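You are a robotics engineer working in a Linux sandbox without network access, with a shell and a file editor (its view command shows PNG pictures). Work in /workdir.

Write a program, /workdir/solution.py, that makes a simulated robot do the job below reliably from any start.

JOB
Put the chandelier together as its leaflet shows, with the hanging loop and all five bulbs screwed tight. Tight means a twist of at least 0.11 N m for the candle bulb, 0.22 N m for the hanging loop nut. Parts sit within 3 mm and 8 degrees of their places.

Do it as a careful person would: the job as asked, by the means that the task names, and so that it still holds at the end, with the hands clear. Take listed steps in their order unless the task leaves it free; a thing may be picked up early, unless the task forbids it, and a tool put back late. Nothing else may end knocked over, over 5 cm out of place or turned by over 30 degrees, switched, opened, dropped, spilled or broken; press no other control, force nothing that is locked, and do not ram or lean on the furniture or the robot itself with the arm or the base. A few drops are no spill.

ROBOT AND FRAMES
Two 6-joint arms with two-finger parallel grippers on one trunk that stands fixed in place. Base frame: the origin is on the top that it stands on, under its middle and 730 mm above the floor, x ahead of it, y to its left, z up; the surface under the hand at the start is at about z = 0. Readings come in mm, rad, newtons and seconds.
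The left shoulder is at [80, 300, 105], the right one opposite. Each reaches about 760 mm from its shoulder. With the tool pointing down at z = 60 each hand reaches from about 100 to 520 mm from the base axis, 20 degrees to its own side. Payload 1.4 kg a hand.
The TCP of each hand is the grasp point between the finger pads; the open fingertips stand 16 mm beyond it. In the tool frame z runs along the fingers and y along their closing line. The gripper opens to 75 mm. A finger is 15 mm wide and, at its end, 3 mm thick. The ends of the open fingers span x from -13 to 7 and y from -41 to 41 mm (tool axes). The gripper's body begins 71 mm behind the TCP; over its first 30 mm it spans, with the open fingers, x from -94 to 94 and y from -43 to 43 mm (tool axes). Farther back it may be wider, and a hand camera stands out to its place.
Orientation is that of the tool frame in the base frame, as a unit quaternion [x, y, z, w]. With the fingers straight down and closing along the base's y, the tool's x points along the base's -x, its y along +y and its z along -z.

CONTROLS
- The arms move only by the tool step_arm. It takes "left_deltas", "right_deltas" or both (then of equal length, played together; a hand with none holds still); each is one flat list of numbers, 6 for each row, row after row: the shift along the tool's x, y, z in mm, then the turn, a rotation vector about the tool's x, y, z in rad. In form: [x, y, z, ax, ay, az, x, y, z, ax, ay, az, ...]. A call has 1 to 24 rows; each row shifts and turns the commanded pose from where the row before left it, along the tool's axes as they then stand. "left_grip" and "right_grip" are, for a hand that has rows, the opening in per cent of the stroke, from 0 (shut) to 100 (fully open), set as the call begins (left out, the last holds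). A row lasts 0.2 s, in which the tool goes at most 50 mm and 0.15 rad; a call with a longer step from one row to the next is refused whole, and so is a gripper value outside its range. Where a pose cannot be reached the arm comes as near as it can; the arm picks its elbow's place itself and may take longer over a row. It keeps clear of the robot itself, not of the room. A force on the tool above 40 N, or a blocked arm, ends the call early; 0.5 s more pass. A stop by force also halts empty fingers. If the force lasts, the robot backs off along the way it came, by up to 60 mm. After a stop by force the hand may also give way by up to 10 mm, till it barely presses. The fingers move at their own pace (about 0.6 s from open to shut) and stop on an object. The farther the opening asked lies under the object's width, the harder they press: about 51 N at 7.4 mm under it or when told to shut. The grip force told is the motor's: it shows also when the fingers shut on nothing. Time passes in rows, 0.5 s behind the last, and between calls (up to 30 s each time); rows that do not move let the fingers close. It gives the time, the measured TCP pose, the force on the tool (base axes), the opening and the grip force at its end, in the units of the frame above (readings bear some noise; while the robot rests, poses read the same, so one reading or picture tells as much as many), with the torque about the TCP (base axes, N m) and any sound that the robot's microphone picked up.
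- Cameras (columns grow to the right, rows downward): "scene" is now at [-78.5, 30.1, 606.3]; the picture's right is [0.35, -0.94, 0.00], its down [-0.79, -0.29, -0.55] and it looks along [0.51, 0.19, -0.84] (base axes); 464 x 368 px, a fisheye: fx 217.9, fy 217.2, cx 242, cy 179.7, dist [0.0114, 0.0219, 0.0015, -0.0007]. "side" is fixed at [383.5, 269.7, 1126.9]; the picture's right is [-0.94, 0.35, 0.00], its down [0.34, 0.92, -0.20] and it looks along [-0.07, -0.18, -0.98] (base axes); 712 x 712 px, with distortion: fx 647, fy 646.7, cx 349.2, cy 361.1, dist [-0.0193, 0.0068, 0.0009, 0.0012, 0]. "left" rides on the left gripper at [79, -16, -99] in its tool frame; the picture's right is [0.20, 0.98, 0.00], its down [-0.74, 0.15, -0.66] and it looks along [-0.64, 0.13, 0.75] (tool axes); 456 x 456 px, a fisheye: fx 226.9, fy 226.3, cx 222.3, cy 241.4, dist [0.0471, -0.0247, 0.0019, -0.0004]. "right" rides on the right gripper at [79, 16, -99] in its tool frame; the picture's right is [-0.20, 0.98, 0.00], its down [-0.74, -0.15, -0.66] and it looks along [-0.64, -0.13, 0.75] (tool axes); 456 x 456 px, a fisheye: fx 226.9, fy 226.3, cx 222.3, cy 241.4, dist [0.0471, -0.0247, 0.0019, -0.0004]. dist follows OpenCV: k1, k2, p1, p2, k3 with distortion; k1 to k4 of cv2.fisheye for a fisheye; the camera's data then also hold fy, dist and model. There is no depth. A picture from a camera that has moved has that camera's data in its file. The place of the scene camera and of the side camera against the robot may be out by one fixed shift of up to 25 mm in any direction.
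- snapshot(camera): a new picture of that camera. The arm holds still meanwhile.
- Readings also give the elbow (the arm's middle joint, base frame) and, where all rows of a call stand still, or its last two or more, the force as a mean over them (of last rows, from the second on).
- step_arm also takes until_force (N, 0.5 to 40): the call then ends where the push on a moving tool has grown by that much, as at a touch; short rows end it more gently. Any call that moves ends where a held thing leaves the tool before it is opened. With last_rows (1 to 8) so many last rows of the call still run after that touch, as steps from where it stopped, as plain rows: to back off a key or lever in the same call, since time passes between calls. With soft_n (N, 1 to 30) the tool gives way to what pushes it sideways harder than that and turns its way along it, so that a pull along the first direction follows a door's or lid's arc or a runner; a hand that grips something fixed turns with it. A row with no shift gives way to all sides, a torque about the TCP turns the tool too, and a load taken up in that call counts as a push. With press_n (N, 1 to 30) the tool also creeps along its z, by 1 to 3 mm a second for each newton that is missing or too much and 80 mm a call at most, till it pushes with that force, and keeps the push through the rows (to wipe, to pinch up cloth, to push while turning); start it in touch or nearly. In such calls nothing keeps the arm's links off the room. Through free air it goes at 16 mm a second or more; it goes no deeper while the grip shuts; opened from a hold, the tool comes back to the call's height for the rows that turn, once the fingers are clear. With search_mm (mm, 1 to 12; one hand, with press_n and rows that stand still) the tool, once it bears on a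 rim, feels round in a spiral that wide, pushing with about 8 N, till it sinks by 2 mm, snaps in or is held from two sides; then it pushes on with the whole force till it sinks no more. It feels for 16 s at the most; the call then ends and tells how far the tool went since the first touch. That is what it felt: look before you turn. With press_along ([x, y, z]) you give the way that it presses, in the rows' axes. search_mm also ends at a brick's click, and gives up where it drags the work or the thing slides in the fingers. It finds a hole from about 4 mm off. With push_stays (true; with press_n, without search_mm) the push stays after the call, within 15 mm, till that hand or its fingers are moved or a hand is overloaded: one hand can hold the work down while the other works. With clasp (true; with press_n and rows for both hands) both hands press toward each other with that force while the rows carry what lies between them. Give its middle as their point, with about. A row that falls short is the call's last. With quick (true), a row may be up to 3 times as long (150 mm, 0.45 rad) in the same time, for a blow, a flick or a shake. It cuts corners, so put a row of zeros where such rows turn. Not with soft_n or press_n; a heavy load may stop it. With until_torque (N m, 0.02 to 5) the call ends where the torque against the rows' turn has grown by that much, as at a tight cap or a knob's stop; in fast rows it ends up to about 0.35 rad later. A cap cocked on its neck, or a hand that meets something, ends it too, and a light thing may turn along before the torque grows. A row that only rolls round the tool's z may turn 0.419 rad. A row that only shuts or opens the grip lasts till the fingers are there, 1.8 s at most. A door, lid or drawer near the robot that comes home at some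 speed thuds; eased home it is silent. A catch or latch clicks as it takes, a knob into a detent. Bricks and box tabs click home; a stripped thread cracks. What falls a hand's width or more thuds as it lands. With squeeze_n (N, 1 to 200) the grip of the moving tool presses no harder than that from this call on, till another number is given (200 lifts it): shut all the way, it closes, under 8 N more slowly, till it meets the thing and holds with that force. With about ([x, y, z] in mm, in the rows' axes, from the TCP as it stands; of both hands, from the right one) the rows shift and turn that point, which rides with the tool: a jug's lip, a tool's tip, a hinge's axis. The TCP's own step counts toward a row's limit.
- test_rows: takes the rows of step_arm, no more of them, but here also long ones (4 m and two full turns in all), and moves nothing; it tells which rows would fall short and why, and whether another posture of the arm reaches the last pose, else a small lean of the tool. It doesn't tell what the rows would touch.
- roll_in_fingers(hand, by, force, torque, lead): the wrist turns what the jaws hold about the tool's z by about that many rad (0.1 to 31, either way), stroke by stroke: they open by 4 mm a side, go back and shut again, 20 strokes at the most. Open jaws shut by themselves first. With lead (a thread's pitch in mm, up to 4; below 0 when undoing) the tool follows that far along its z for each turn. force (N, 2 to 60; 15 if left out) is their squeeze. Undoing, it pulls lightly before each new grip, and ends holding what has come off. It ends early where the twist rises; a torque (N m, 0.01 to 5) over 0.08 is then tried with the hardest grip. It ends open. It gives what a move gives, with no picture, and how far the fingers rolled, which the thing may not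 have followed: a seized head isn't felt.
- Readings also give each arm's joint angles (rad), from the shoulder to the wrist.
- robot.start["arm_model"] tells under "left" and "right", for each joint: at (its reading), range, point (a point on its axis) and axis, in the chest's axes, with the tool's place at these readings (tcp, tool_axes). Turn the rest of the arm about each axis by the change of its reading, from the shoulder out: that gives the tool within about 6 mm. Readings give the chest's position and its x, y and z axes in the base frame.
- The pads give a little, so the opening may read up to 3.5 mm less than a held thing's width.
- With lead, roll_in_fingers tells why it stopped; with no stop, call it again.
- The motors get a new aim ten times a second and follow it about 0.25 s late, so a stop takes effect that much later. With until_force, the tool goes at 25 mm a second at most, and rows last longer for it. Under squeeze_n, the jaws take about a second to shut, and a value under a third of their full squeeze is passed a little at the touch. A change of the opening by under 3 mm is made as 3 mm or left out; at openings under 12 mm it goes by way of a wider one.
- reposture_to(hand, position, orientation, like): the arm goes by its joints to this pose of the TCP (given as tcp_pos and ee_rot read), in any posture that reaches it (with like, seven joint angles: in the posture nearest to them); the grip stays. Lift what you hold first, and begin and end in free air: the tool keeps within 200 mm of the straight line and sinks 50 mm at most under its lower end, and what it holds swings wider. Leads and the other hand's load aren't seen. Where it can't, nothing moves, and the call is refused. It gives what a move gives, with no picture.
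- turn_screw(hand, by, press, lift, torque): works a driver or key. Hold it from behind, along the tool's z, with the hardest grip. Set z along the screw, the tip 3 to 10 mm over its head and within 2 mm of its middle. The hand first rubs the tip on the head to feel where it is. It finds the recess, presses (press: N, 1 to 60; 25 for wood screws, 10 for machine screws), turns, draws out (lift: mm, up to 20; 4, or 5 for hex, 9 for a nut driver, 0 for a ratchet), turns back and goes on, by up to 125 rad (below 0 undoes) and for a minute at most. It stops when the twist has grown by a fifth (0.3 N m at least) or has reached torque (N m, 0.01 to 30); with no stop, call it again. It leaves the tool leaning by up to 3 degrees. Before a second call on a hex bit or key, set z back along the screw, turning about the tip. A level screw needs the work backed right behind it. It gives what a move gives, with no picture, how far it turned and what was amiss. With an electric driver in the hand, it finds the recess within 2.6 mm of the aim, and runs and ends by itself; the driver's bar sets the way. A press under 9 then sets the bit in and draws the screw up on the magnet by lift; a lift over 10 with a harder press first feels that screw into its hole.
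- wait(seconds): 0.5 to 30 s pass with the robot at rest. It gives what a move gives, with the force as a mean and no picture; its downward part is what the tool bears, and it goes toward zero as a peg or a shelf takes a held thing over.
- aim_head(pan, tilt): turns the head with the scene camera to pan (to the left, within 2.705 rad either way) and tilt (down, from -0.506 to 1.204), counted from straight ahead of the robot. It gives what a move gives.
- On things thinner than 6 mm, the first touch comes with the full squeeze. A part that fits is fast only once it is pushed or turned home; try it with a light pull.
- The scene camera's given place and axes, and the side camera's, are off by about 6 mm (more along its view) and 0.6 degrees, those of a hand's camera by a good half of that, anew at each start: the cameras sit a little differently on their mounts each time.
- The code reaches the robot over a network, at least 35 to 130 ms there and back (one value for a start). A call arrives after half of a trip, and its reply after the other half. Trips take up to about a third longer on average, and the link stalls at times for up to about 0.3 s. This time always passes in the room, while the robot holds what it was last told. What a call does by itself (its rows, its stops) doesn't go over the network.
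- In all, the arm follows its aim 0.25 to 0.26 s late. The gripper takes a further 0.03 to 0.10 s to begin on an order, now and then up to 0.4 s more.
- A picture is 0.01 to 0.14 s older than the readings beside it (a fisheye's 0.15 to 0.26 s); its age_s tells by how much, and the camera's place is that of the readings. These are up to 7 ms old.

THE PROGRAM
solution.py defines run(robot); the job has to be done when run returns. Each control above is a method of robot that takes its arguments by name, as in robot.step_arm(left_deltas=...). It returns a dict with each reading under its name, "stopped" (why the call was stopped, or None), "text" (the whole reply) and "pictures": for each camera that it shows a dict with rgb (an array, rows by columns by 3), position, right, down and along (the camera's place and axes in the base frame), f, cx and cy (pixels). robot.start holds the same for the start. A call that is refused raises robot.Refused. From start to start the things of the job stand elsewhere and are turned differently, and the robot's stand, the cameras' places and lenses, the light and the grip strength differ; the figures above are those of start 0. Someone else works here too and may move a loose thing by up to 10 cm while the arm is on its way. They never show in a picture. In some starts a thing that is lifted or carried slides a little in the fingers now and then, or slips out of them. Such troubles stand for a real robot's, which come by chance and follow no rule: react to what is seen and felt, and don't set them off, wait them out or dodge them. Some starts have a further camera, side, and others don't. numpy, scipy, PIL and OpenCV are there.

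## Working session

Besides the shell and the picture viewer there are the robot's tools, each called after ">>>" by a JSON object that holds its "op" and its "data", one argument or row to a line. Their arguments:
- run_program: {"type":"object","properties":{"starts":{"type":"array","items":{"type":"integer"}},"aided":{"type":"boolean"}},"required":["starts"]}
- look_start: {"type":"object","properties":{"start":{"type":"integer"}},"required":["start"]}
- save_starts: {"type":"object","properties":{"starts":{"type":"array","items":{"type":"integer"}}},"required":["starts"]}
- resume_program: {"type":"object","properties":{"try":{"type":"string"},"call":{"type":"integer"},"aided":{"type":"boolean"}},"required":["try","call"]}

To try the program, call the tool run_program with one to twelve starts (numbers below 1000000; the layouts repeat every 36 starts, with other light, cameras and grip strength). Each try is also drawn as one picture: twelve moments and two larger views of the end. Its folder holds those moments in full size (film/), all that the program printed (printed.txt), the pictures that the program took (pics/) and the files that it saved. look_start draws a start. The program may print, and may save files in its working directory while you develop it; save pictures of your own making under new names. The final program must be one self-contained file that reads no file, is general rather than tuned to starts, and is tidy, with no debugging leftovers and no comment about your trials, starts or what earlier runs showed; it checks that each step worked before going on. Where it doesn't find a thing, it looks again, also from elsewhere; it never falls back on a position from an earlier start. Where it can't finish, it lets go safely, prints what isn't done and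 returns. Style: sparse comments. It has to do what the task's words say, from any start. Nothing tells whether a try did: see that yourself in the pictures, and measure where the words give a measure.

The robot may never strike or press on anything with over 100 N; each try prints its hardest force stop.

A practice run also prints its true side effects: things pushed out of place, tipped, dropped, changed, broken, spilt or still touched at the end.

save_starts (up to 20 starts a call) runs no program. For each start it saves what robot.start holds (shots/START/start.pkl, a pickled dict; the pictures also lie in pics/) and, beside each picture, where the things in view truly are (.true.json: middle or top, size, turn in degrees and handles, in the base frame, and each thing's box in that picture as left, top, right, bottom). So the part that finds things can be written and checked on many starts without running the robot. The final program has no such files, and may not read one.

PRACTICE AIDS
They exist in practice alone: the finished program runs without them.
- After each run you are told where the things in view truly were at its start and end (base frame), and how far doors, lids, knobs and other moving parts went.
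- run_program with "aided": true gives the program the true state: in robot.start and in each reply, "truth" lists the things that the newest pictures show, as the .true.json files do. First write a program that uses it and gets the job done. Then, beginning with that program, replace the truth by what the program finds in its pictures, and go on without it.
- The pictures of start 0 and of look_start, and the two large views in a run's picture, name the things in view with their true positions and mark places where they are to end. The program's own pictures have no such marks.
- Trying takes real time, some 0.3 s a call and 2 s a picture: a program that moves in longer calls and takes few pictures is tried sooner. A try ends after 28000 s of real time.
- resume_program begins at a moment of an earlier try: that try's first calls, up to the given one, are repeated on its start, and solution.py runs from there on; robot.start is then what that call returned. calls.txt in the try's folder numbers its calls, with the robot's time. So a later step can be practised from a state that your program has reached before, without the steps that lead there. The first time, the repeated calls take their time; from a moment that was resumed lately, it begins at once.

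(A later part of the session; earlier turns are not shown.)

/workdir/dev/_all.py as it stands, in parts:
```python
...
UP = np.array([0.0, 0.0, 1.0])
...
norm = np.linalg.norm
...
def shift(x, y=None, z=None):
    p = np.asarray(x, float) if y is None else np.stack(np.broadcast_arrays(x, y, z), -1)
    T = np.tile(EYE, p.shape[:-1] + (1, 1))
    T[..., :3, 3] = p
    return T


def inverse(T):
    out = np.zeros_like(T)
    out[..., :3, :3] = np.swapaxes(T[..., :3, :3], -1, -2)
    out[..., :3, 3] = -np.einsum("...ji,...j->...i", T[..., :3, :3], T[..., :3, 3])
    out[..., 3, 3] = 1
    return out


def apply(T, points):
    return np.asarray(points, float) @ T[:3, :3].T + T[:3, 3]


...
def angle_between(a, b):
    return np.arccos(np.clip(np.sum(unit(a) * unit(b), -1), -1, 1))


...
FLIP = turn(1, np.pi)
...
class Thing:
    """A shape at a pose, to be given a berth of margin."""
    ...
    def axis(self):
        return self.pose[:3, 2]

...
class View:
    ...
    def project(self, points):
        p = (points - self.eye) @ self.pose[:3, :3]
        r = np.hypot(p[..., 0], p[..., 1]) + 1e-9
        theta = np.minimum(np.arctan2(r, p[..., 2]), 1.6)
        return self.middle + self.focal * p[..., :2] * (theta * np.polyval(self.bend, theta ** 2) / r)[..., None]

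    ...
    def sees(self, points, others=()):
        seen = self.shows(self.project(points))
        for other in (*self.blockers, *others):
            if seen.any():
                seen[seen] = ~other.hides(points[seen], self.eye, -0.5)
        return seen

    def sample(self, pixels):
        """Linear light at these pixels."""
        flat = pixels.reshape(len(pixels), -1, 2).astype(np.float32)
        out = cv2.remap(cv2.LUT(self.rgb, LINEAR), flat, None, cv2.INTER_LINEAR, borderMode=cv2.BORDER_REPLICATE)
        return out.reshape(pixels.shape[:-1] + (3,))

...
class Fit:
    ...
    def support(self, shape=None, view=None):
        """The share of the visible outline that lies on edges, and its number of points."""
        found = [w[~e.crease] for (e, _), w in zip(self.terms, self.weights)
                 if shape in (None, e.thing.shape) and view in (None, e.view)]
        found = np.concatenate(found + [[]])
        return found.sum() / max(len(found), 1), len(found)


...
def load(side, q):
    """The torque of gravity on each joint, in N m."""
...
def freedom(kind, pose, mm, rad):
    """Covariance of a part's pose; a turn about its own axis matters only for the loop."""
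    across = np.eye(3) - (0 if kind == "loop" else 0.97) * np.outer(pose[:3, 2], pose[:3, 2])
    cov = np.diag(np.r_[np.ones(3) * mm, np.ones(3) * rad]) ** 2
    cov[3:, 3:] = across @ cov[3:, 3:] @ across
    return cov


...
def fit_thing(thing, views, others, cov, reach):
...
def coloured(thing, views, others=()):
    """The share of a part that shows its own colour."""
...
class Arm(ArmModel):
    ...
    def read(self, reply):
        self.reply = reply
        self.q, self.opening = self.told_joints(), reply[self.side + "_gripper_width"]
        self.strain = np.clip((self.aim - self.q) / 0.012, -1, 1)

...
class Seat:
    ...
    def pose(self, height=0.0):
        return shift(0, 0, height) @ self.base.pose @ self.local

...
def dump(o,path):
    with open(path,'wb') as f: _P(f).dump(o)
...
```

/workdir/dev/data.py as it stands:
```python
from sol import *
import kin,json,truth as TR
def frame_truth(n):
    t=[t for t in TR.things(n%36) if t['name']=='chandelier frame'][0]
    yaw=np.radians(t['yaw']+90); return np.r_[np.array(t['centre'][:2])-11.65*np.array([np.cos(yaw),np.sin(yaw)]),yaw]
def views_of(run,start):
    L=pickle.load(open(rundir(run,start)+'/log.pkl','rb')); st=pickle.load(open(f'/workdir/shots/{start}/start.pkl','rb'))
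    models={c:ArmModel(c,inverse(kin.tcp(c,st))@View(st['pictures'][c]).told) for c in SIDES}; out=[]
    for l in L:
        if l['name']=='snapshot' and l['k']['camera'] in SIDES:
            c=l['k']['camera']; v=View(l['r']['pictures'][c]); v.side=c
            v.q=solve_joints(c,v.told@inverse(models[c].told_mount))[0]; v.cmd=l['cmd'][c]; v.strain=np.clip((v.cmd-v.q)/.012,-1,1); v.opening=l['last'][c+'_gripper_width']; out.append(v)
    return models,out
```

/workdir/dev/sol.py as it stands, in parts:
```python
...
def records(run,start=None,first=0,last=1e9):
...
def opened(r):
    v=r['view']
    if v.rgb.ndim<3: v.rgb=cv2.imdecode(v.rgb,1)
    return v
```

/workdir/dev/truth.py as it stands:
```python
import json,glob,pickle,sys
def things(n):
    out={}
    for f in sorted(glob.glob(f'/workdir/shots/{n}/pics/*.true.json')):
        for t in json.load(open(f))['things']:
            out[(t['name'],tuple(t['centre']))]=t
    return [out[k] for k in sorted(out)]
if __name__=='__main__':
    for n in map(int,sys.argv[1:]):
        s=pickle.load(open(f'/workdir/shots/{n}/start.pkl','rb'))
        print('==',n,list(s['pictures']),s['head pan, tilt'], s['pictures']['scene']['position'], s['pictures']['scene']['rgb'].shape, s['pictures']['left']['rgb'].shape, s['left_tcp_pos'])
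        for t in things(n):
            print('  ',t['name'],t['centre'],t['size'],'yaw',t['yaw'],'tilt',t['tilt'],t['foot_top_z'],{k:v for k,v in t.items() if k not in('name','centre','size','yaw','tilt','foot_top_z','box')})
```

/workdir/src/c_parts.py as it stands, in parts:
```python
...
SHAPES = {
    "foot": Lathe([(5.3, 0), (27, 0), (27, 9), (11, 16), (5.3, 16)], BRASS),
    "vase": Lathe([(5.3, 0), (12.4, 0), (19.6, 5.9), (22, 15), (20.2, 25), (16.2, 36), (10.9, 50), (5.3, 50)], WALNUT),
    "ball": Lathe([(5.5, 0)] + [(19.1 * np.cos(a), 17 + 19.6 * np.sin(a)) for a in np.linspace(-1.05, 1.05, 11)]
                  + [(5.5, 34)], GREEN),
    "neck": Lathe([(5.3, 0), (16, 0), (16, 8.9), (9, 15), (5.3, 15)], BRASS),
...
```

```bash
cd /workdir && sh dev/lg 30 62 1330 1480 2>&1 | cut -c1-230 | head -70
```

```text
[1331 2194s] refind [np.float64(0.26814993939470727)] 0.19 0.23 [-4.72 -0.87 8.82 -0.05 0.92 0.09]
[1331 2194s] in hand [-2.03 0.09 0.51 0.02 -0. -0.02]
[1331 2194s] put on 0.92 release 7.60
[1333 2205s] watch 170.00
[1335 2205s] refind [np.float64(0.4423361282301628), np.float64(0.2776392551009332)] 0.23 0.25 [ 0.02 -0.04 0.16 0. -0. 0.01]
[1335 2205s] enter [ 0.2 -0.31 -18.2 ] [-16.48 12.08] [ 379.13 -111.4 -0. ]
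[1338 2209s] refind [np.float64(0.4682710724568628), np.float64(0.31416999620281294)] 0.27 0.28 [-0.03 -0.02 -0.01 -0.01 0.01 -0.0
[1338 2209s] enter [ 0.68 0.24 -6.13] [4.23 0.93] [ 379.1 -111.36 -0. ]
[1341 2213s] refind [np.float64(0.3860990318182178), np.float64(0.307527669370671)] 0.25 0.27 [-0.34 -0.04 0.1 -0. -0. -0. ]
[1341 2213s] enter [-0.65 0.22 -2.4 ] [14.94 -0.33] [ 379.08 -111.35 -0. ]
[1344 2218s] refind [np.float64(0.5366091784693447), np.float64(0.29904349755726356)] 0.28 0.29 [-0.07 -0. -0.01 -0. 0.01 -0.01]
[1344 2218s] enter [-0.08 0.33 6.23] [18.06 -6.23] [ 379.13 -111.58 -0.01]
[1347 2228s] retry part (0.18 110) (0.22 112)
[1347 2228s] stroke True 78/78 height 4.44 dragged 0.65 False [-0.17 -0.14] [ 377.75 -110.44 -0.02] 0.08 33.60
[1347 2228s] regrip right [85. 55. 60.]
[1350 2234s] retry part (0.25 123) (0.26 123)
[1350 2234s] grasp error [-1.13 0.76 -0.23 0. 0. 0.01]
[1351 2237s] width 33.60
[1353 2241s] retry part (0.23 111) (0.25 111)
[1353 2241s] stroke True 82/83 height 3.98 dragged -0.24 False [0.04 0.09] [ 377.61 -110.75 -0.01] 0.09 33.60
[1353 2241s] regrip left [130. 50. 25.]
[1364 2259s] retry part (0.28 107) (0.33 106)
[1364 2259s] grasp error [ 2.8 -2.65 2.37 -0.01 -0.01 0. ]
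[1366 2261s] retry part (0.24 111) (0.29 112)
[1366 2261s] grasp error [-1.13 0.04 -0.56 -0. 0.02 -0. ]
[1367 2264s] width 34.20
[1369 2269s] retry part (0.25 103) (0.24 104)
[1369 2269s] stroke True 128/128 height 3.36 dragged -0.01 True [0.25 0.01] [ 378.53 -110.54 -0.01] 0.09 34.20
[1369 2269s] regrip left [130. 50. 25.]
[1373 2278s] retry part (0.11 110) (0.21 106)
[1373 2278s] grasp error [-1.04 -0.06 -0.94 -0.01 0.01 -0. ]
[1374 2280s] width 32.70
[1376 2286s] stroke True 128/128 height 2.28 dragged 0.42 True [-0.33 0.02] [ 378.83 -110.6 -0.02] 0.10 32.70
[1376 2286s] regrip left [130. 50. 25.]
[1379 2293s] retry part (0.18 111) (0.24 108)
[1379 2293s] grasp error [-0.81 -0.07 -0.14 0. 0.01 0.01]
[1380 2295s] width 32.40
[1382 2300s] retry part (0.23 88) (0.30 90)
[1382 2300s] stroke True 111/111 height 1.27 dragged 0.03 False [-0.21 -0.02] [ 378.53 -111.02 -0.01] 0.15 32.40
[1384 2304s] retry part (0.22 89) (0.29 92)
[1384 2304s] stroke True 18/18 height 1.29 dragged -0.05 False [-0.37 0.09] [ 378.75 -111.56 -0.01] 0.07 32.40
[1384 2304s] regrip left [130. 50. 25.]
[1386 2312s] TEXT heard: thud
[1388 2313s] retry part (0.08 107) (0.07 90)
[1388 2313s] grasp error [-0.12 -0.42 -1.05 0. 0. -0. ]
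[1389 2316s] width 0.00
[1389 2316s] TROUBLE the bulb has come off
[1402 2342s] find on 0.14 [-3.32 1.47 -3.47 0.02 0.09 -0. ]
[1443 2415s] guess bulb 0.55 0.63 [297.91 81.08 29.23]
[1443 2415s] PICK bulb right 3.33 direct 0 [297.91 81.08 29.23] 60.00
[1446 2429s] take 14 [ 0.01 0.11 0.93 -0. -0.02 0. ]
[1448 2431s] take 0 [ 0.03 0.03 -0.82 0. 0.01 0. ]
[1450 2433s] grasp error [0.21 1.23 0.21 0. 0. 0. ]
[1451 2435s] width 33.30 35.00
[1453 2437s] in hand [-0.97 -0.09 1.54 0. 0. -0. ]
[1453 2437s] put on 0.43 release 7.60
[1455 2446s] watch 170.00
[1457 2446s] refind [np.float64(0.6102287178728037), np.float64(0.4216781634719982)] 0.39 0.39 [-0.01 -0.04 0.01 -0. 0. 0. ]
[1457 2446s] enter [ 0.75 0.39 -21.36] [-14.21 -9.05] [ 378.7 -111.35 -0.01]
[1460 2450s] enter [ 0.8 -1.12 -5.21] [-2.76 -4.93] [ 378.68 -111.35 -0.01]
[1463 2451s] enter [-0.67 -0.02 -4.83] [3.4 1.06] [ 378.68 -111.36 -0.01]
[1466 2454s] enter [-0.04 0.27 2.67] [ 2.1 -2.51] [ 378.7 -111.52 -0.01]
[1469 2462s] stroke True 81/83 height 7.37 dragged 0.09 True [0.05 0.14] [ 378.31 -110.87 -0.01] 0.12 33.30
[1469 2462s] regrip right [85. 55. 60.]
[1478 2474s] grasp error [ 1.94 -0.26 0.93 0. -0. -0.01]
[1480 2476s] grasp error [-1.18 -0.88 -1.82 -0. 0.01 -0. ]
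```

```bash
cd /workdir && sh dev/lg 30 62 1300 1332 200; cat dev/pick.py | head -30; cd dev && python3 pick.py 90 300 30:62:1324 30:62:1326 30:62:1331 30:62:1334 30:62:1335 30:62:1343 30:62:1353 30:62:1364 2>&1 | tail -3
```

```text
[1300 2156s] take 14 [-1.01 1.06 0.76 0. 0.01 0. ]
[1302 2158s] take 0 [-0.21 0.2 0.14 0. 0. 0. ]
[1304 2160s] grasp error [-0.56 -0.66 1.5 -0. -0.01 -0. ]
[1306 2161s] retry part (0.28 82) (0.37 82)
[1306 2161s] grasp error [-0.37 0.23 1.57 0. -0.01 0. ]
[1307 2163s] width 33.60 35.00
[1309 2165s] in hand [ 0.02 0.24 1.45 -0.01 0. -0.01]
[1309 2165s] put on 0.16 release 0.00
[1311 2170s] enter [ -0.76 0.97 -18.07] [-8.94 5.78] [ 379.42 -110.99 -0.01]
[1313 2171s] enter [-1.64 0.49 -8.05] [-1.6 -0.76] [ 379.34 -111.1 -0.01]
[1315 2173s] retry 0 (0.37 117) (0.76 118) (0.41 293) (0.52 295)
[1315 2173s] enter [ 2.26 -0.9 1.9 ] [-11.19 -8.03] [ 379.28 -111.17 -0.01]
[1317 2174s] lower 0.00 [-0.31 -1.8 -4.94 -3.32 2.77 0. ] [True] [ 379.82 -111.56 -0.01]
[1320 2178s] put down [-0.89 0.1 7.17 -0.04 0.08 1.07]
[1320 2178s] PICK bulb right 0.42 direct 0 [ 406.68 -440.89 66.81] 45.00
[1322 2185s] take 14 [-0.84 -0.72 -2.25 -0.01 0.02 -0. ]
[1324 2187s] take 0 [-0.18 0.1 0.24 -0. -0.01 0. ]
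[1326 2188s] retry part (0.29 119) (0.35 123)
[1326 2188s] grasp error [ 1.23 -1.16 1.6 0. 0. -0. ]
[1328 2190s] retry part (0.24 117) (0.36 125)
[1328 2190s] grasp error [-0.94 0.74 -0.27 0.01 0.01 -0. ]
[1329 2192s] width 33.60 35.00
[1331 2194s] refind [np.float64(0.26814993939470727)] 0.19 0.23 [-4.72 -0.87 8.82 -0.05 0.92 0.09]
[1331 2194s] in hand [-2.03 0.09 0.51 0.02 -0. -0.02]
[1331 2194s] put on 0.92 release 7.60
from rep import *
# pick.py half size run:start:n[:x,y,z] ...   crops with all known things drawn
half=float(sys.argv[1]); size=int(sys.argv[2]); ims=[]; lab=[]
for a in sys.argv[3:]:
    w=a.split(':'); run,start,n=map(int,w[:3]); r=records(run,start,0,n)[-1]
    v=opened(r); p=r['part']; th=[r['frame']]+[p]*bool(p); o=th+r['mounted']+r['loose']
    c=np.array(w[3].split(','),float) if len(w)>3 else p.centre if p else None
    ims.append(draw(v,[t for t in o if t.kind!='frame'],c,half,size=size,others=o,spacing=5)); lab.append('%d %d %s p%.2f'%(start,r['n'],v.side[0],r['sup']['part'][0]))
montage(ims,min(1600//size,len(ims)),'a',labels=lab)
```

View /workdir/view/a.png

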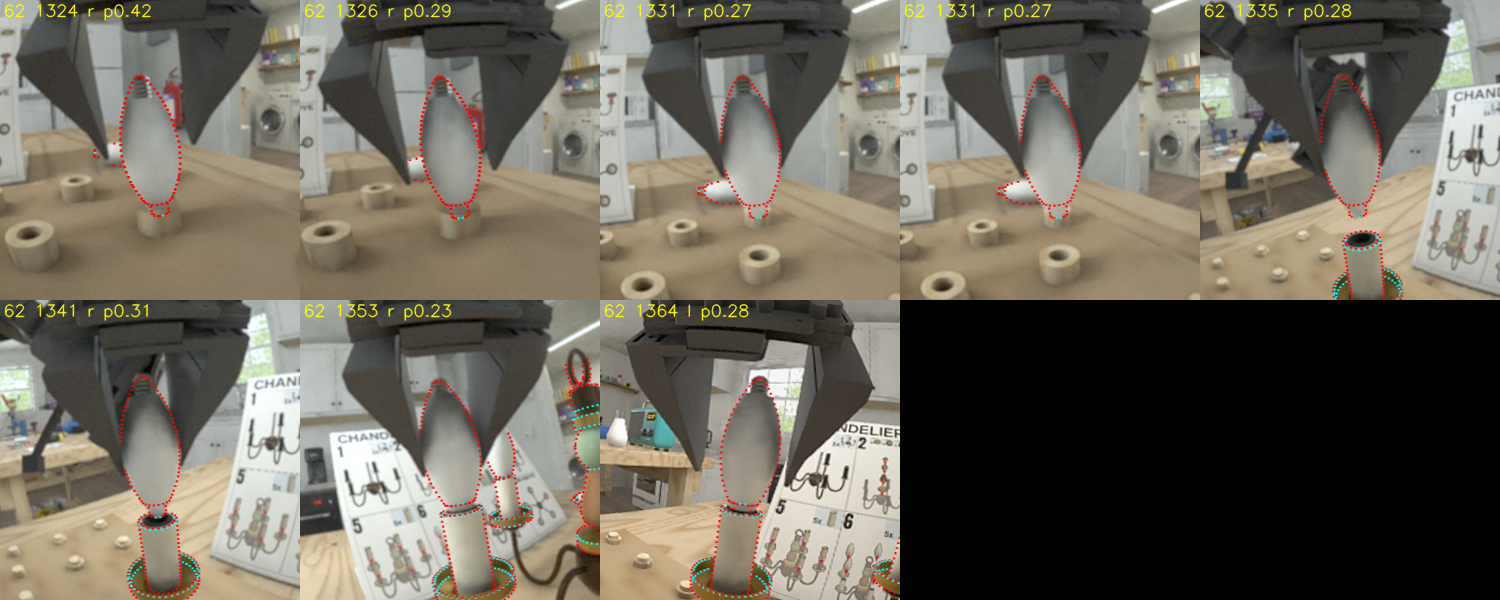

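```bash
cd /workdir && sh dev/lg 30 62 1270 1301 200; cat src/f_search.py
```

```text
[1270 2093s] width 33.00
[1272 2097s] stroke True 19/19 height 1.72 dragged 0.12 True [ 0.1 -0.03] [ 378.78 -110.37 -0. ] 0.10 33.00
[1274 2101s] stroke True 19/19 height 1.54 dragged 0.12 True [-0.03 0.05] [ 378.89 -111.31 -0.01] 0.14 33.00
[1276 2105s] stroke True 19/19 height 1.53 dragged 0.03 True [-0.05 0.04] [ 378.83 -111.14 -0.01] 0.13 33.00
[1278 2109s] stroke True 19/19 height 1.41 dragged -0.03 True [ 0. -0.08] [ 379. -111.04 -0.01] 0.15 33.00
[1280 2113s] stroke True 19/19 height 1.21 dragged -0.01 True [ 0.02 -0.06] [ 379.01 -111.18 -0.01] 0.13 33.00
[1282 2117s] stroke True 19/19 height 1.03 dragged -0.33 True [-0.05 -0.06] [ 378.48 -111.38 -0. ] 0.17 33.00
[1284 2121s] stroke True 18/18 height 0.88 dragged -0.00 True [-0.01 -0.05] [ 378.58 -111.59 -0. ] 0.12 33.00
[1284 2121s] regrip right [130. 50. 80.]
[1287 2128s] grasp error [-0.93 0.49 1.59 -0. -0. 0. ]
[1289 2130s] grasp error [ 1.17 0.31 -0.17 -0.02 -0. -0.01]
[1290 2132s] width 33.30
[1292 2136s] stroke True 19/19 height 0.85 dragged 0.09 True [0.08 0. ] [ 378.85 -110.32 -0. ] 0.21 33.30
[1294 2138s] stroke True 9/9 height 0.78 dragged 0.09 True [ 0.06 -0.01] [ 378.93 -110.92 -0.01] 0.29 33.30
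[1296 2141s] stroke True 9/9 height 0.70 dragged 0.13 True [ 0.03 -0.03] [ 378.95 -111.07 -0.01] 0.44 33.30
[1298 2144s] checkpoint SEAT 17 bulb cpu 437
[1298 2144s] PICK bulb right 3.48 relay 0 [ 527.05 -571.73 17.22] -37.50
[1300 2156s] take 14 [-1.01 1.06 0.76 0. 0.01 0. ]
# ---------------------------------------------------------------- finding things

CELL = 3.0
CORNER = np.array([-30.0, -720.0])
CELLS = (288, 480)
LEVELS = np.arange(6.0, 67, BOARD_TOP)
SURE, LIKELY = 0.4, 0.25


def plan_points(z, stride=1):
    i, j = (np.mgrid[:CELLS[0]:stride, :CELLS[1]:stride] + (stride - 1) / 2) * CELL
    return np.stack([i + CORNER[0], j + CORNER[1], np.full(i.shape, z)], -1)


class Plan:
    """Level slices through the scene, on which the views vote with the colours they see."""

    def __init__(self, views, levels, others=()):
        self.views, self.levels, self.maps, self.cache = views, levels, [], {}
        middle = plan_points(np.mean(levels), 6)
        self.weights = []
        for view in views:
            near = norm(middle - view.eye, axis=-1)
            seen = near < 750
            seen[seen] = view.sees(middle[seen], others)
            weight = cv2.erode(seen * (view.eye[2] / near * 300 / near) ** 2, np.ones((2, 2)))
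            self.weights.append(cv2.resize(weight.astype(np.float32), CELLS[::-1]))
            self.maps.append([view.project(plan_points(z, 4)).astype(np.float32) for z in levels])

    def slices(self, finishes):
        key = tuple(finishes)
        if key not in self.cache:
            total = np.zeros((len(self.levels), *CELLS), np.float32)
            for view, weight, maps in zip(self.views, self.weights, self.maps):
                chance = view.chance(finishes)
                for layer, pixels in zip(total, maps):
                    layer += weight * cv2.remap(chance, cv2.resize(pixels, CELLS[::-1]), None, cv2.INTER_LINEAR)
            self.cache[key] = total / (sum(self.weights) + 0.05)
        return self.cache[key]

    def vote(self, shape, finishes, attitude, yaws, band=(5, 13)):
        """How well the shape, so posed and turned by the best of yaws, fits at each cell; and that yaw."""
        n = int((shape.radius + norm(apply(attitude, shape.centre)[:2]) + band[1]) / CELL)
        grid = np.mgrid[-n:n + 1, -n:n + 1, :1].transpose(3, 1, 2, 0) * CELL
        d = shape.distance(apply(inverse(attitude), grid + self.levels[:, None, None, None] * UP))
        inside, around = d < 1.5, (d > band[0]) & (d < band[1])
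        kernels = (inside / max(inside.sum(), 1) - around / around.sum()).astype(np.float32)
        best, which = np.full(CELLS, -1, np.float32), np.zeros(CELLS, np.float32)
        for yaw in yaws:
            spin = cv2.getRotationMatrix2D((n, n), np.degrees(yaw), 1)
            score = sum(cv2.filter2D(layer, -1, cv2.warpAffine(k, spin, k.shape), borderType=cv2.BORDER_CONSTANT)
                        for layer, k in zip(self.slices(finishes), kernels) if k.any())
            which[score > best] = yaw
            best = np.maximum(best, score)
        return best, which

    def best_place(self, shape, finishes, z, yaws, allowed=True, band=(5, 13)):
        score, yaw = self.vote(shape, finishes, shift(0, 0, z), yaws, band)
        cell = np.unravel_index((score * allowed).argmax(), CELLS)
        return np.r_[CORNER + np.multiply(cell, CELL), yaw[cell]]


def attitudes(kind, tumbled):
    """The ways a part can rest on a level top, each with the headings worth trying."""
    headings = np.arange(16) * np.pi / 8
    tilts = {"vase": [0, 1.87], "ball": [0, 1.571], "sleeve": [0, 1.571], "bulb": [1.6], "loop": [0, 1.84]}.get(kind, [0])
    if tumbled:
        tilts = tilts + [np.pi] * (kind == "vase") + [1.571, np.pi] * (FINISHES[kind] == [BRASS])
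    out = []
    for tilt in tilts:
        T = turn(1, tilt)
        low = apply(T, SKINS[kind])[:, 2].min()
        count = 16 if np.sin(tilt) > 0.5 and kind not in ("ball", "sleeve") else 1
        count = 8 if (kind, tilt) in (("loop", 0), ("sleeve", 1.571)) else count
        out.append((shift(-apply(T, SHAPES[kind].centre) * [1, 1, 0] - UP * low) @ T, headings[:count]))
    return out


def all_attitudes(part):
    """The part's pose with its axis in all directions."""
    rise = np.linspace(1, 0 if part.kind == "ball" else -1, 40)
    axes = np.stack([np.sqrt(1 - rise ** 2) * f(2.4 * np.arange(40)) for f in (np.cos, np.sin)] + [rise], 1)
    return [along(part.centre, axis) @ turn(2, np.pi / 2) @ shift(-part.shape.centre) for axis in axes]


def on_board(board, points, margin=0.0):
    return (abs(apply(inverse(board.pose), points)[..., :2]) < BOARD_SIZE + margin).all(-1)


def peaks(score, least, count):
    top = (score >= cv2.dilate(score, np.ones((9, 9)))) & (score > least)
    cells = np.argwhere(top)[np.argsort(-score[top])]
    return [tuple(c) for c in cells[:count]]


def candidates(plan, board, kind, allowed, count, tumbled):
    """Likely poses of parts of one kind: for each spot, one pose per attitude, the best first."""
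    high = on_board(board, plan_points(0))
    scores, yaws, poses = [], [], []
    for T, headings in attitudes(kind, tumbled):
        low, up = (plan.vote(SHAPES[kind], FINISHES[kind], shift(0, 0, z) @ T, headings) for z in (0, BOARD_TOP))
        scores.append(np.where(high, up[0], low[0]))
        yaws.append(np.where(high, up[1], low[1]))
        poses.append(T)
    out = []
    for i, j in peaks(np.max(scores, 0) * allowed, 0.06, count):
        found = []
        for score, yaw, T in zip(scores, yaws, poses):
            i0, j0 = max(i - 4, 0), max(j - 4, 0)
            window = score[i0:i + 5, j0:j + 5]
            cell = tuple(np.add(np.unravel_index(window.argmax(), window.shape), (i0, j0)))
            place = shift(*(CORNER + np.multiply(cell, CELL)), BOARD_TOP * high[cell])
            found.append((float(score[cell]), place @ turn(2, yaw[cell]) @ T))
        out.append(sorted(found, key=lambda f: -f[0]))
    return out


def freedom(kind, pose, mm, rad):
    """Covariance of a part's pose; a turn about its own axis matters only for the loop."""
    across = np.eye(3) - (0 if kind == "loop" else 0.97) * np.outer(pose[:3, 2], pose[:3, 2])
    cov = np.diag(np.r_[np.ones(3) * mm, np.ones(3) * rad]) ** 2
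    cov[3:, 3:] = across @ cov[3:, 3:] @ across
    return cov


def moved(thing, pose, x):
    """The pose after a shift and a turn about the thing's centre."""
    middle = shift(thing.shape.centre)
    return nudged(pose @ middle, x) @ inverse(middle)


def fit_thing(thing, views, others, cov, reach):
    start = thing.pose

    def terms_at(x, reach, spacing):
        thing.pose = moved(thing, start, x)
        edges = [Edges(view, thing, reach, others, spacing) for view in views]
        return [(e, e.rates(thing.centre)) for e in edges]

    fit = Fit(terms_at, cov, reach, 0.5)
    thing.pose = moved(thing, start, fit.x)
    return fit


def coloured(thing, views, others=()):
    """The share of a part that shows its own colour."""
    points, shares = apply(thing.pose, SKINS[thing.kind][::2]), []
    for view in views:
        pixels = view.project(points[view.sees(points, [o for o in others if o is not thing])]).round().astype(int)
        shares += list(view.chances[FINISHES[thing.kind][0], pixels[:, 1], pixels[:, 0]] / 255)
    return np.mean(shares) if shares else 0.0


def nearest_views(views, point, others, count):
    probes = point + np.r_[np.eye(3), -np.eye(3)] * 12
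    share = np.array([v.sees(probes, others).mean() / norm(v.eye - point) for v in views])
    return [views[i] for i in np.argsort(-share)[:count] if share[i] > 0]


def is_apart(part, things):
    return all(norm(t.centre - part.centre) > 20 and t.distance(part.centre) > 4 for t in things)


def find_parts(views, board, wanted, known, tumbled, least):
    """Finds up to the wanted number of each kind, beside the known things. Also gives the guesses that fell short."""
    plan = Plan(views, LEVELS, known)
    allowed = cv2.blur(plan.slices([PLY, PINE])[0], (25, 25)) > 0.25
    jig = [Thing(shape, board.pose @ T) for shape, T, _ in BOARD.members]
    parts, doubtful, guesses = [], [], []
    for kind in wanted:
        alike = sum(count for other, count in COUNTS.items() if FINISHES[other] == FINISHES[kind])
        spots = candidates(plan, board, kind, allowed, alike + 4, tumbled)
        guesses += [(spot[0][0], kind, [T for vote, T in spot if vote > 0.5 * spot[0][0]]) for spot in spots]

    def is_wanted(part):
        return sum(t.kind == part.kind for t in parts) < wanted[part.kind] and is_apart(part, known + parts)

    for x, y in PEGS[3][1]:
        cup = Thing(SHAPES["cup"], board.pose @ shift(x, y, 8), "cup")
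        if is_wanted(cup) and coloured(cup, nearest_views(views, cup.centre, known, 4), known) > 0.42:
            parts.append(cup)
    for vote, kind, poses in sorted(guesses, key=lambda g: -g[0]):
        part, others = Thing(SHAPES[kind], poses[0], kind), known + parts + jig
        if not is_wanted(part) or not (near := nearest_views(views, part.centre, others, 4)):
            continue
        sight = unit((part.centre - np.mean([view.eye for view in near], 0)) * [1, 1, 0])
        score, part = best_fit(kind, poses, near, others)
        if score < SURE:
            score, part = best_fit(kind, [part.pose] + [shift(d * sight) @ T for d in (-24, -12, 12) for T in poses], near, others)
        note("guess", kind, vote, score, part.centre)
        if score > least and is_wanted(part):
            parts.append(part)
        elif score + vote / 2 > 0.22:
            doubtful.append((score + vote / 2, part))
    return parts, [part for _, part in sorted(doubtful, key=lambda d: -d[0]) if is_wanted(part)]


def find_leaflet(views, others):
    front = box((0, -210, 0), (24, 210, 12), PAPER)
    plan = Plan(views, np.array([8.0]), others)
    x, y, yaw = plan.best_place(front, [GLASS, CREAM], 0, np.linspace(-0.6, 0.6, 25), plan_points(0)[..., 0] > 450)
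    leaflet = Thing(LEAFLET, shift(x, y, 0) @ turn(2, yaw), "leaflet")
    cov = np.diag([12, 20, 0.1, 1e-3, 1e-3, 0.04]) ** 2
    fit_thing(leaflet, nearest_views(views, leaflet.centre, others, 3), others, cov, 12)
    return leaflet


def best_fit(kind, poses, views, others):
    """The best score of a part that is fitted from each of these poses, and that part."""
    results, middle = [], shift(SHAPES[kind].centre)
    if kind in ("bulb", "vase"):
        poses = poses + [nudged(T @ middle, np.r_[0, 0, 0, 0, 0, np.pi]) @ inverse(middle) for T in poses if T[2, 2] < 0.5]
    for pose in poses:
        part = Thing(SHAPES[kind], pose, kind)
        wide = np.clip(1500 / min((norm(v.eye - part.centre) for v in views), default=500), 7, 12)
        for mm, rad, reach in ((4, 0.3 if FINISHES[kind] == [BRASS] else 0.2, wide), (1.5, 0.12, 2.5)):
            fit = fit_thing(part, views, others, freedom(kind, part.pose, mm, rad), reach)
        results.append((fit.support()[0] * np.sqrt(coloured(part, views, others)), part))
    return max(results, key=lambda r: r[0] * bore_bonus(r[1], views, others))


def score_at(part, views, others):
    """The score of a part as it is posed."""
    fit = fit_thing(Thing(part.shape, part.pose), views, others, freedom(part.kind, part.pose, 0.05, 1e-3), 2.5)
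    return fit.support()[0] * np.sqrt(coloured(part, views, others))


def bore_bonus(part, views, others):
    """From 1 to 2, the darker than its rim the bore of a column part looks."""
    bonus, circle = 1, turn(2, np.arange(12) * np.pi / 6)[:, :3, 0]
    for view in views if part.kind in COLUMN else []:
        end = UP * (part.axis @ (view.eye - part.centre) > 0) * 2 * part.shape.centre[2]
        points = apply(part.pose, np.r_[2.5 * circle, 7.2 * circle] + end)
        if view.sees(points, others).all() and not part.hides(points, view.eye).any():
            bore, rim = np.log(view.sample(view.project(points)).sum(1) + 0.01).reshape(2, -1)
            bonus += np.clip(np.median(rim) - bore.mean(), 0, 1) / len(views)
    return bonus


def make_out(part, views, others):
    """Like best_fit, from all the ways in which a part may rest on the table or the others, about where it is."""
    near, middle = [t for t in others if t.distance(part.centre) < 80], shift(part.shape.centre)

    def gap(pose):
        points = apply(pose, SKINS[part.kind])
        return min([points[:, 2].min(), *(t.distance(points).min() for t in near)])

    def tried(pose):
        for _ in range(3):
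            pose = shift(0, 0, -np.clip(gap(pose), -5, 5)) @ pose
        score, found = best_fit(part.kind, [pose], views, others)
        score *= bore_bonus(found, views, others)
        misfit = gap(found.pose)
        return score / (1 + (max(abs(misfit) - 2, 0) / (4 if misfit < 0 else 10)) ** 2), found

    results = [tried(pose) for pose in [part.pose] + all_attitudes(part)]
    for scatter in (1, 2, 1, 2, 1):
        results.sort(key=lambda r: -r[0])
        poses = [found.pose @ middle @ flip @ inverse(middle) for _, found in results[:3] for flip in (EYE, FLIP) * 2]
        results += [tried(moved(part, pose, scatter * RANDOM.normal(0, [2] * 3 + [0.1] * 3))) for pose in poses]
    return max(results, key=lambda r: r[0])


def slides(part, tool):
    """Poses to which a held part may have slid and swung between the pads."""
    local = inverse(tool) @ part.pose
    pads = shift(local[:3, 3] + local[:3, 2] * ((8 * UP - local[:3, 3]) @ local[:3, 2]))
    moves = shift(RANDOM.normal(0, (4, 0, 4), (25, 3))) @ turn(1, np.linspace(-0.9, 0.9, 25))
    if part.kind == "loop":
        moves = np.array([*moves, *map(twist, RANDOM.normal(0, (2, 0, 2, 0.3, 0.2, 0.3), (25, 6)))])
    return [part.pose, *(tool @ pads @ moves @ inverse(pads) @ local)]
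```

```bash
cd /workdir && cat src/d_vision.py; cat dev/sol.py
```

```text
# ---------------------------------------------------------------- pictures and edges

LENS_RADIUS = 256
LINEAR = ((np.arange(256) / 255) ** 2.2).astype(np.float32)
RANDOM = np.random.default_rng(0)

# Per finish: mean and spread of warmth, tint and lightness, relative to the wood of the work top.
COLOURS = np.float32([
    [-0.6, -0.11, -2.6, 0.45, 0.09, 0.6], [-1.2, -0.04, -2.6, 0.3, 0.06, 0.55], [-0.85, -0.01, -0.5, 0.25, 0.04, 0.7],
    [0.85, 0.23, -1.1, 0.38, 0.1, 0.8], [-0.54, 0.05, 0.1, 0.16, 0.03, 1.0], [-0.88, 0.02, 1.1, 0.1, 0.025, 0.6],
    [0.4, -0.15, -1.3, 0.22, 0.045, 0.6], [-0.8, 0.42, -0.1, 0.15, 0.07, 0.75], [-0.19, 0.03, 0.5, 0.14, 0.03, 0.75],
    [0, 0, -0.1, 0.135, 0.03, 0.7], [-1.33, 0, -1.7, 0.2, 0.04, 0.6], [-0.95, 0.01, 1.2, 0.22, 0.04, 0.6],
    [-0.3, 0, -2.8, 0.5, 0.15, 0.7], [0.2, 0.18, 1.4, 0.5, 0.08, 0.6]])
COMMON = np.float32([1, 1, 0.3, 1, 1, 1, 1, 1, 1, 8, 1, 0.01])
USUAL_WOOD = np.float32([1.0, 0.01, -2.0])


def hues(linear):
    return np.log(linear + np.float32(0.003)) @ np.float32([[1, -0.6, 0], [0.12, 1, 1], [-1, -0.4, 0]])


def misfit_of(colour, finish, shade=1.0):
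    """Squared distance of colours from a finish, in units of its spread; being too dark counts by shade."""
    gap = (colour - COLOURS[finish, ..., :3]) / COLOURS[finish, ..., 3:]
    return gap[..., 0] ** 2 + gap[..., 1] ** 2 + np.maximum(gap[..., 2], -shade * gap[..., 2]) ** 2


class View:
    """A fisheye picture and the pose of its camera (x right, y down, z ahead)."""

    def __init__(self, picture, pose=None):
        self.rgb = np.ascontiguousarray(picture["rgb"])
        self.focal = np.array([picture["f"], picture.get("fy", picture["f"])])
        self.middle = np.array([picture["cx"], picture["cy"]])
        self.bend = np.r_[1, picture.get("dist", [0] * 4)[:4]][::-1]
        u, _, v = np.linalg.svd(np.stack([picture[k] for k in ("right", "down", "along")], 1))
        self.told = shift(picture["position"])
        self.told[:3, :3] = u @ v
        self.pose = self.told if pose is None else pose
        self.blockers, self.wood, self.share = [], USUAL_WOOD, 0.0

    @property
    def eye(self):
        return self.pose[:3, 3]

    def project(self, points):
        p = (points - self.eye) @ self.pose[:3, :3]
        r = np.hypot(p[..., 0], p[..., 1]) + 1e-9
        theta = np.minimum(np.arctan2(r, p[..., 2]), 1.6)
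        return self.middle + self.focal * p[..., :2] * (theta * np.polyval(self.bend, theta ** 2) / r)[..., None]

    def rays(self, pixels):
        p = (np.asarray(pixels, float) - self.middle) / self.focal
        r = norm(p, axis=-1)
        theta = r
        for _ in range(8):
            theta = r / np.polyval(self.bend, theta ** 2)
        local = np.concatenate([unit(p) * np.sin(theta)[..., None], np.cos(theta)[..., None]], -1)
        return local @ self.pose[:3, :3].T

    def shows(self, pixels, margin=4):
        size = np.array(self.rgb.shape[1::-1])
        return ((pixels > margin) & (pixels < size - 1 - margin)).all(-1) & (
            norm(pixels - self.middle, axis=-1) < LENS_RADIUS - margin)

    def sees(self, points, others=()):
        seen = self.shows(self.project(points))
        for other in (*self.blockers, *others):
            if seen.any():
                seen[seen] = ~other.hides(points[seen], self.eye, -0.5)
        return seen

    def sample(self, pixels):
        """Linear light at these pixels."""
        flat = pixels.reshape(len(pixels), -1, 2).astype(np.float32)
        out = cv2.remap(cv2.LUT(self.rgb, LINEAR), flat, None, cv2.INTER_LINEAR, borderMode=cv2.BORDER_REPLICATE)
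        return out.reshape(pixels.shape[:-1] + (3,))

    def wood_colour(self):
        """The colour of the work top, if enough of it shows."""
        spots = np.mgrid[200:520:18, -300:380:18, 6:7].reshape(3, -1).T.astype(float)
        spots = spots[self.sees(spots) & (norm(spots - self.eye, axis=1) < 600)]
        if len(spots) < 100:
            return None
        colours = hues(self.sample(self.project(spots)))
        return np.median(colours[colours[:, 0] >= np.percentile(colours[:, 0], 20)], 0)

    @cached_property
    def chances(self):
        """For each finish, how likely each pixel is to show it (0 to 255)."""
        light = cv2.GaussianBlur(cv2.LUT(self.rgb, LINEAR), (0, 0), 0.8)
        colour = hues(light) - self.wood
        odds = np.array([COMMON[f] / COLOURS[f, 3:].prod() * (1 + misfit_of(colour, f) / 10) ** -6.5
                         for f in range(SHADE)])
        chances = odds / (odds.sum(0) + 0.1)
        white = (light.max(-1) > 0.9) * chances[[CREAM, GLASS, PAPER]].sum(0)
        chances[[CREAM, GLASS]] = np.maximum(chances[[CREAM, GLASS]], 0.8 * white)
        return (255 * chances).astype(np.uint8)

    def chance(self, finishes):
        return self.chances[list(finishes)].sum(0, dtype=np.float32) / 255


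def outline_in(view, thing, others=(), spacing=3.0):
    """The visible edges of thing in view, in world axes."""
    eye = view.eye
    step = max(spacing * norm(thing.centre - eye) / view.focal[0], 0.8)
    p, n, crease, finish = thing.shape.outline(apply(inverse(thing.pose), eye), step)
    p, n = apply(thing.pose, p), n @ thing.pose[:3, :3].T
    keep = np.flatnonzero(view.sees(p, [o for o in others if o is not thing]))
    keep = keep[~thing.hides(p[keep], eye)]
    return p[keep], n[keep], crease[keep], finish[keep]


class Edges:
    """Edge strength across a thing's predicted outline, at offsets of up to reach pixels."""

    def __init__(self, view, thing, reach, others=(), spacing=3.0):
        self.view, self.thing = view, thing
        self.points, self.normals, self.crease, self.finish = outline_in(view, thing, others, spacing)
        self.scale = norm(self.points - view.eye, axis=1) / view.focal[0]
        reach = np.ceil(reach * 2) / 2
        self.offsets = np.arange(-reach, reach + 0.1, 0.5)
        self.count = len(self.points)
        if not self.count:
            self.strength = self.places = np.zeros((0, len(self.offsets)))
            return
        base = view.project(self.points)
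        across = view.project(self.points + self.normals * self.scale[:, None]) - base
        lengthwise = unit(across[:, ::-1] * [1, -1])
        steps = np.arange(-reach - 2.5, reach + 2.6, 0.5)
        pixels = base[:, None] + steps[:, None] * across[:, None]
        light = view.sample(pixels[:, :, None] + np.array([-1, 0, 1])[:, None] * lengthwise[:, None, None]).mean(2)
        size = norm(light[:, 6:-2] - light[:, 2:-6], axis=-1)
        before, at, after = size[:, :-2], size[:, 1:-1], size[:, 2:]
        peak = (at >= before) & (at > after)
        self.places = self.offsets + np.clip(0.25 * (before - after) / (before - 2 * at + after - 1e-9), -0.3, 0.3)
        contrast = at / (0.004 + 0.22 * np.maximum(light[:, 3:-7], light[:, 7:-3]).mean(-1))
        colour = hues(light) - view.wood
        misfit = misfit_of(colour, self.finish[:, None], 0.4)
        shaded = np.isin(self.finish, (BRASS, WALNUT, GREEN, STEEL, GLASS, CREAM))
        misfit[shaded] = np.minimum(misfit[shaded], 3 + misfit_of(colour[shaded], SHADE, 0.4))
        shiny = self.finish == BRASS
        misfit[shiny] = np.minimum(misfit[shiny], 2 + misfit_of(colour[shiny], GLARE))
        inner, outer = misfit[:, 1:-9], misfit[:, 9:-1]
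        likely = 1 / (1 + (inner / 12) ** 2) / (1 + np.clip(inner - outer, 0, 20) / 3)
        likely[self.crease] = 0.4
        self.strength = peak * contrast ** 2 / (1 + contrast ** 2) * likely * view.shows(pixels[:, 5:-5], 2)

    def rates(self, pivot):
        """Pixels of offset for a shift of the thing and a turn of it about pivot."""
        return np.c_[self.normals, np.cross(self.points - pivot, self.normals)] / self.scale[:, None]

    def score(self, moved, blur):
        """Summed strength for each row of predicted offsets."""
        table = np.pad(self.strength, ((0, 0), (1, 1))).astype(np.float32)
        sharp = table.copy()
        for k in range(1, min(int(5 * blur), len(self.offsets))):
            fade = np.float32(np.exp(-0.5 * (k / 2 / blur) ** 2))
            np.maximum(table[:, k:], fade * sharp[:, :-k], out=table[:, k:])
            np.maximum(table[:, :-k], fade * sharp[:, k:], out=table[:, :-k])
        table[:, [0, -1]] = 0
        k = np.clip((moved - self.offsets[0]) * 2 + 1.5, 0, table.shape[1] - 1).astype(int)
        return table[np.arange(self.count), k].sum(-1)

    def match(self, moved, width):
        """For predicted offsets, the misfit of the likeliest edge and its weight."""
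        misfit = self.places - moved[:, None]
        weight = self.strength / (1 + (misfit / width) ** 2) ** 2
        pick = np.arange(self.count), weight.argmax(1)
        return misfit[pick], weight[pick]


class Fit:
    """Fits unknowns with prior covariance cov to edges, from coarse to fine.

    terms_at(x, reach, spacing) gives pairs of Edges and their pixel rates per unknown.
    """

    def __init__(self, terms_at, cov, reach, trust=1.0):
        self.prior, self.trust = np.linalg.inv(cov), trust
        self.x, self.info = np.zeros(len(cov)), self.prior
        while True:
            self.terms = [t for t in terms_at(self.x, reach, 3.0 if reach < 5 else 4.5) if t[0].count]
            starts = self.guesses(cov, reach) if reach > 3.5 and self.terms else [np.zeros(len(cov))]
            widths = np.geomspace(np.clip(reach / 3, 1.2, 2.5), 1.0, 6)
            _, step, self.info = max((self.descend(s, widths) for s in starts), key=lambda r: r[0])
            self.x = self.x + step
            if reach <= 2.5:
                break
            reach = 2.5 if reach < 8 else 4.0
            cov = np.linalg.inv(self.prior + (self.info - self.prior) / 500)
        self.weights = [edges.match(rates @ step, 1.0)[1] for edges, rates in self.terms]

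    def guesses(self, cov, reach):
        steps = RANDOM.standard_normal((int(12 * reach ** 2), len(cov))) @ np.linalg.cholesky(cov).T
        steps[0] = 0
        score = sum(edges.score(steps @ rates.T, max(reach / 5, 1)) for edges, rates in self.terms)
        return [steps[0], *steps[np.argsort(-score)[:4]]]

    def descend(self, step, widths):
        for width in widths:
            info, pull, total = self.prior.copy(), -self.prior @ self.x, 0
            for edges, rates in self.terms:
                moved = rates @ step
                misfit, weight = edges.match(moved, width)
                weighted = rates.T * weight * self.trust
                info += weighted @ rates
                pull += weighted @ (misfit + moved)
                total += weight.sum()
            step = np.linalg.solve(info, pull)
        return total - 0.5 * (self.x + step) @ self.prior @ (self.x + step), step, info

    def support(self, shape=None, view=None):
        """The share of the visible outline that lies on edges, and its number of points."""
        found = [w[~e.crease] for (e, _), w in zip(self.terms, self.weights)
                 if shape in (None, e.thing.shape) and view in (None, e.view)]
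        found = np.concatenate(found + [[]])
        return found.sum() / max(len(found), 1), len(found)


import glob,pickle,sys,time
sys.path.insert(0,'/workdir/dev')
_src=''.join(open(f).read() for f in sorted(glob.glob('/workdir/src/*.py')))+'\n'+open('/workdir/dev/hooks.py').read()
open('/workdir/dev/_all.py','w').write(_src)
exec(compile(_src,'/workdir/dev/_all.py','exec'))
from util import montage,bright,rundir,log
np.set_printoptions(precision=2,suppress=True,linewidth=170)
def draw(view,things,centre=None,half=None,size=450,others=(),gamma=.7,flip=True,spacing=3.0,colours=None):
    if centre is None: c=np.array([228.,228]); half=228
    else:
        c=view.project(np.asarray(centre,float)); half=half/norm(centre-view.eye)*227
    s=size/(2*half); sg=-1 if flip else 1
    M=np.array([[sg*s,0,size/2-sg*s*c[0]],[0,sg*s,size/2-sg*s*c[1]]])
    im=bright(cv2.warpAffine(view.rgb,M,(size,size),flags=cv2.INTER_CUBIC),gamma)
    for k,t in enumerate(things):
        p,n,cr,f=outline_in(view,t,others,spacing)
        for u,x in zip(view.project(p)@M[:,:2].T+M[:,2],cr):
            cv2.circle(im,tuple(np.rint(u*8).astype(int)),8 if size>1.5*2*half else 4,(colours[k] if colours else (0,255,255) if x else (255,0,0)),-1,cv2.LINE_AA,3)
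    return im
def records(run,start=None,first=0,last=1e9):
    out=[]
    class U(pickle.Unpickler):
        def persistent_load(s,k): return globals()[k[2:]] if k.startswith('C:') else STATIC[k]
    for name in sorted(glob.glob(rundir(run,start)+'/views*.pkl')):
        with open(name,'rb') as f:
            while True:
                try: r=U(f).load()
                except EOFError: break
                if r['n']>last: return out
                if r['n']>=first: out.append(r)
    return out
def opened(r):
    v=r['view']
    if v.rgb.ndim<3: v.rgb=cv2.imdecode(v.rgb,1)
    return v
```

```bash
cd /workdir/dev && cat > t82.py <<'EOF'
import os; os.environ['OPENBLAS_NUM_THREADS']='1'
from rep import *
def one(pose,views,others):
    part=Thing(SHAPES['bulb'],pose,'bulb')
    wide = np.clip(1500 / min((norm(v.eye - part.centre) for v in views), default=500), 7, 12)
    for mm, rad, reach in ((4, 0.2, wide), (1.5, 0.12, 2.5)):
        fit = fit_thing(part, views, others, freedom('bulb', part.pose, mm, rad), reach)
    return fit.support()[0] * np.sqrt(coloured(part, views, others)), part
def cue(part,v,others):
    P=apply(part.pose,np.outer([2,4,6,8,73,75,77,79],UP))
    L=np.log(v.sample(v.project(P)).sum(1)+0.01)
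    return L[4:].mean()-L[:4].mean(), v.sees(P,others).mean()
out=[]
for run in map(int,sys.argv[1:]):
  for d in sorted(glob.glob(f'/workdir/runs/{run:03d}_*')):
    s=int(d.split('start')[-1]); L=open(d+'/log.txt').read().splitlines(); want={}
    on=False
    for l in L:
        if 'PICK' in l: on='PICK bulb' in l
        elif on and ('take 14' in l or 'take 0' in l or 'in hand' in l): want[int(l[1:].split()[0])]=l.split()[2]+l.split()[3]
    line=''
    for r in records(run,s,min(want,default=0),max(want,default=0)):
        if r['n'] not in want: continue
        w=want.pop(r['n']); v=opened(r); p=r['part']; o=[r['frame']]+r['mounted']+[t for t in r['loose'] if t is not p]
        a,pa=one(p.pose,[v],o); m=shift(0,0,43); b,pb=one(p.pose@m@FLIP@inverse(m),[v],o)
        ang=np.degrees(angle_between(p.axis,v.eye-p.centre))
        out.append((run,s,r['n'],w,p.axis[2],ang,r['sup']['part'][0],a,b,*cue(pa,v,o),*cue(pb,v,o)))
pickle.dump(out,open('/tmp/flip%s.pkl'%sys.argv[1],'wb'))
EOF
(python3 t82.py 28 & python3 t82.py 30; wait); python3 - <<'EOF'
import pickle,numpy as np
D=pickle.load(open('/tmp/flip28.pkl','rb'))+pickle.load(open('/tmp/flip30.pkl','rb'))
for w in ('take14','take0','inhand'):
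  for lying in (1,0):
    X=[d for d in D if d[3]==w and (d[4]<0.5)==lying]; print(w,'lying',lying,len(X),'ratio',np.percentile([d[8]/d[7] for d in X],[10,50,90]).round(2),'cue',np.percentile([d[9] for d in X],[0,10,50,90]).round(2),np.percentile([d[11] for d in X],[10,50,90,100]).round(2))
    for d in sorted(X,key=lambda d:-d[8]/d[7])[:4]: print('   ',d[:3],np.round(d[4:],2))
EOF
```

```text
take14 lying 1 113 ratio [0.67 0.73 0.84] cue [-2.01 -0.04  0.94  1.66] [-1.78 -0.23  0.57  1.7 ]
    (28, 54, 1694) [ -0.29 151.4    0.78   0.68   0.68   2.13   1.    -2.53   1.  ]
    (28, 49, 1583) [-9.0000e-02  1.5111e+02  7.9000e-01  7.0000e-01  6.9000e-01  1.4600e+00
  1.0000e+00 -2.0100e+00  1.0000e+00]
    (30, 65, 1302) [-9.0000e-02  1.4795e+02  7.7000e-01  6.6000e-01  6.4000e-01  9.2000e-01
  1.0000e+00 -1.4300e+00  1.0000e+00]
    (28, 49, 1642) [-9.0000e-02  1.4944e+02  8.1000e-01  7.1000e-01  6.9000e-01  1.5800e+00
  1.0000e+00 -2.1600e+00  1.0000e+00]
take14 lying 0 25 ratio [0.74 0.8  0.9 ] cue [-1.    0.27  0.78  1.19] [-0.52 -0.16  0.24  1.43]
    (30, 58, 1697) [ 1.   71.81  0.47  0.33  0.43 -1.    1.    1.43  1.  ]
    (30, 62, 1322) [ 0.99 67.    0.54  0.4   0.49 -0.93  1.    1.33  1.  ]
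    (30, 64, 1543) [ 1.   67.35  0.57  0.41  0.37  0.75  1.   -0.14  1.  ]
    (28, 53, 957) [ 1.   76.77  0.69  0.51  0.44  0.47  1.    0.24  1.  ]
take0 lying 1 113 ratio [0.64 0.71 0.91] cue [-1.86 -0.71  0.19  1.06] [-1.48  0.42  1.61  2.55]
    (30, 67, 1635) [ 1.2000e-01  1.6073e+02  5.0000e-01  3.3000e-01  4.0000e-01  1.6000e+00
  1.0000e+00 -1.5500e+00  1.0000e+00]
    (28, 49, 1585) [-9.0000e-02  1.6007e+02  6.9000e-01  5.7000e-01  6.2000e-01  1.8000e+00
  1.0000e+00 -2.1300e+00  1.0000e+00]
    (28, 49, 1644) [-9.0000e-02  1.5948e+02  6.5000e-01  5.6000e-01  5.8000e-01  1.6900e+00
  1.0000e+00 -1.9500e+00  1.0000e+00]
    (28, 49, 1432) [-9.0000e-02  1.5961e+02  4.0000e-01  3.5000e-01  3.5000e-01  9.8000e-01
  1.0000e+00 -1.3800e+00  1.0000e+00]
take0 lying 0 25 ratio [0.77 0.8  0.91] cue [-1.65 -1.25 -0.32  0.37] [0.12 0.81 1.63 1.73]
    (30, 58, 1699) [ 1.   78.13  0.19  0.27  0.37 -1.16  1.    1.73  1.  ]
    (30, 62, 1324) [ 0.99 77.29  0.42  0.3   0.35 -0.77  1.    1.46  1.  ]
    (30, 61, 1040) [ 1.   80.12  0.5   0.32  0.3  -0.39  1.    1.43  1.  ]
    (30, 57, 1567) [ 1.   88.49  0.41  0.24  0.21  0.19  1.    0.17  1.  ]
inhand lying 1 107 ratio [0.57 0.7  0.9 ] cue [-2.56 -1.85 -0.37  0.8 ] [-0.93  0.84  2.88  3.77]
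    (28, 54, 1703) [ -0.28 164.47   0.56   0.43   0.54   0.97   1.    -1.41   1.  ]
    (28, 49, 1441) [-8.0000e-02  1.6153e+02  3.9000e-01  2.3000e-01  2.8000e-01 -1.3000e-01
  1.0000e+00 -5.0000e-02  1.0000e+00]
    (30, 67, 1644) [ 1.2000e-01  1.6692e+02  3.5000e-01  2.3000e-01  2.6000e-01  1.1200e+00
  1.0000e+00 -1.5700e+00  1.0000e+00]
    (28, 49, 1656) [-1.0000e-01  1.6317e+02  6.2000e-01  4.9000e-01  5.5000e-01  1.4900e+00
  1.0000e+00 -1.6800e+00  1.0000e+00]
inhand lying 0 25 ratio [0.58 0.64 0.95] cue [-2.96 -2.59 -1.92 -1.02] [1.73 2.93 3.66 3.87]
    (30, 58, 1706) [ 0.99 85.48  0.29  0.21  0.31 -1.9   1.    2.39  1.  ]
    (30, 62, 1331) [ 1.   83.09  0.27  0.21  0.26 -1.72  1.    2.49  1.  ]
    (28, 55, 1248) [ 9.400e-01  9.149e+01  1.800e-01  2.000e-01  2.200e-01  3.200e-01
  1.000e+00 -9.000e-02  1.000e+00]
    (30, 61, 1445) [ 1.   71.12  0.45  0.3   0.22 -1.4   1.    1.96  1.  ]
```

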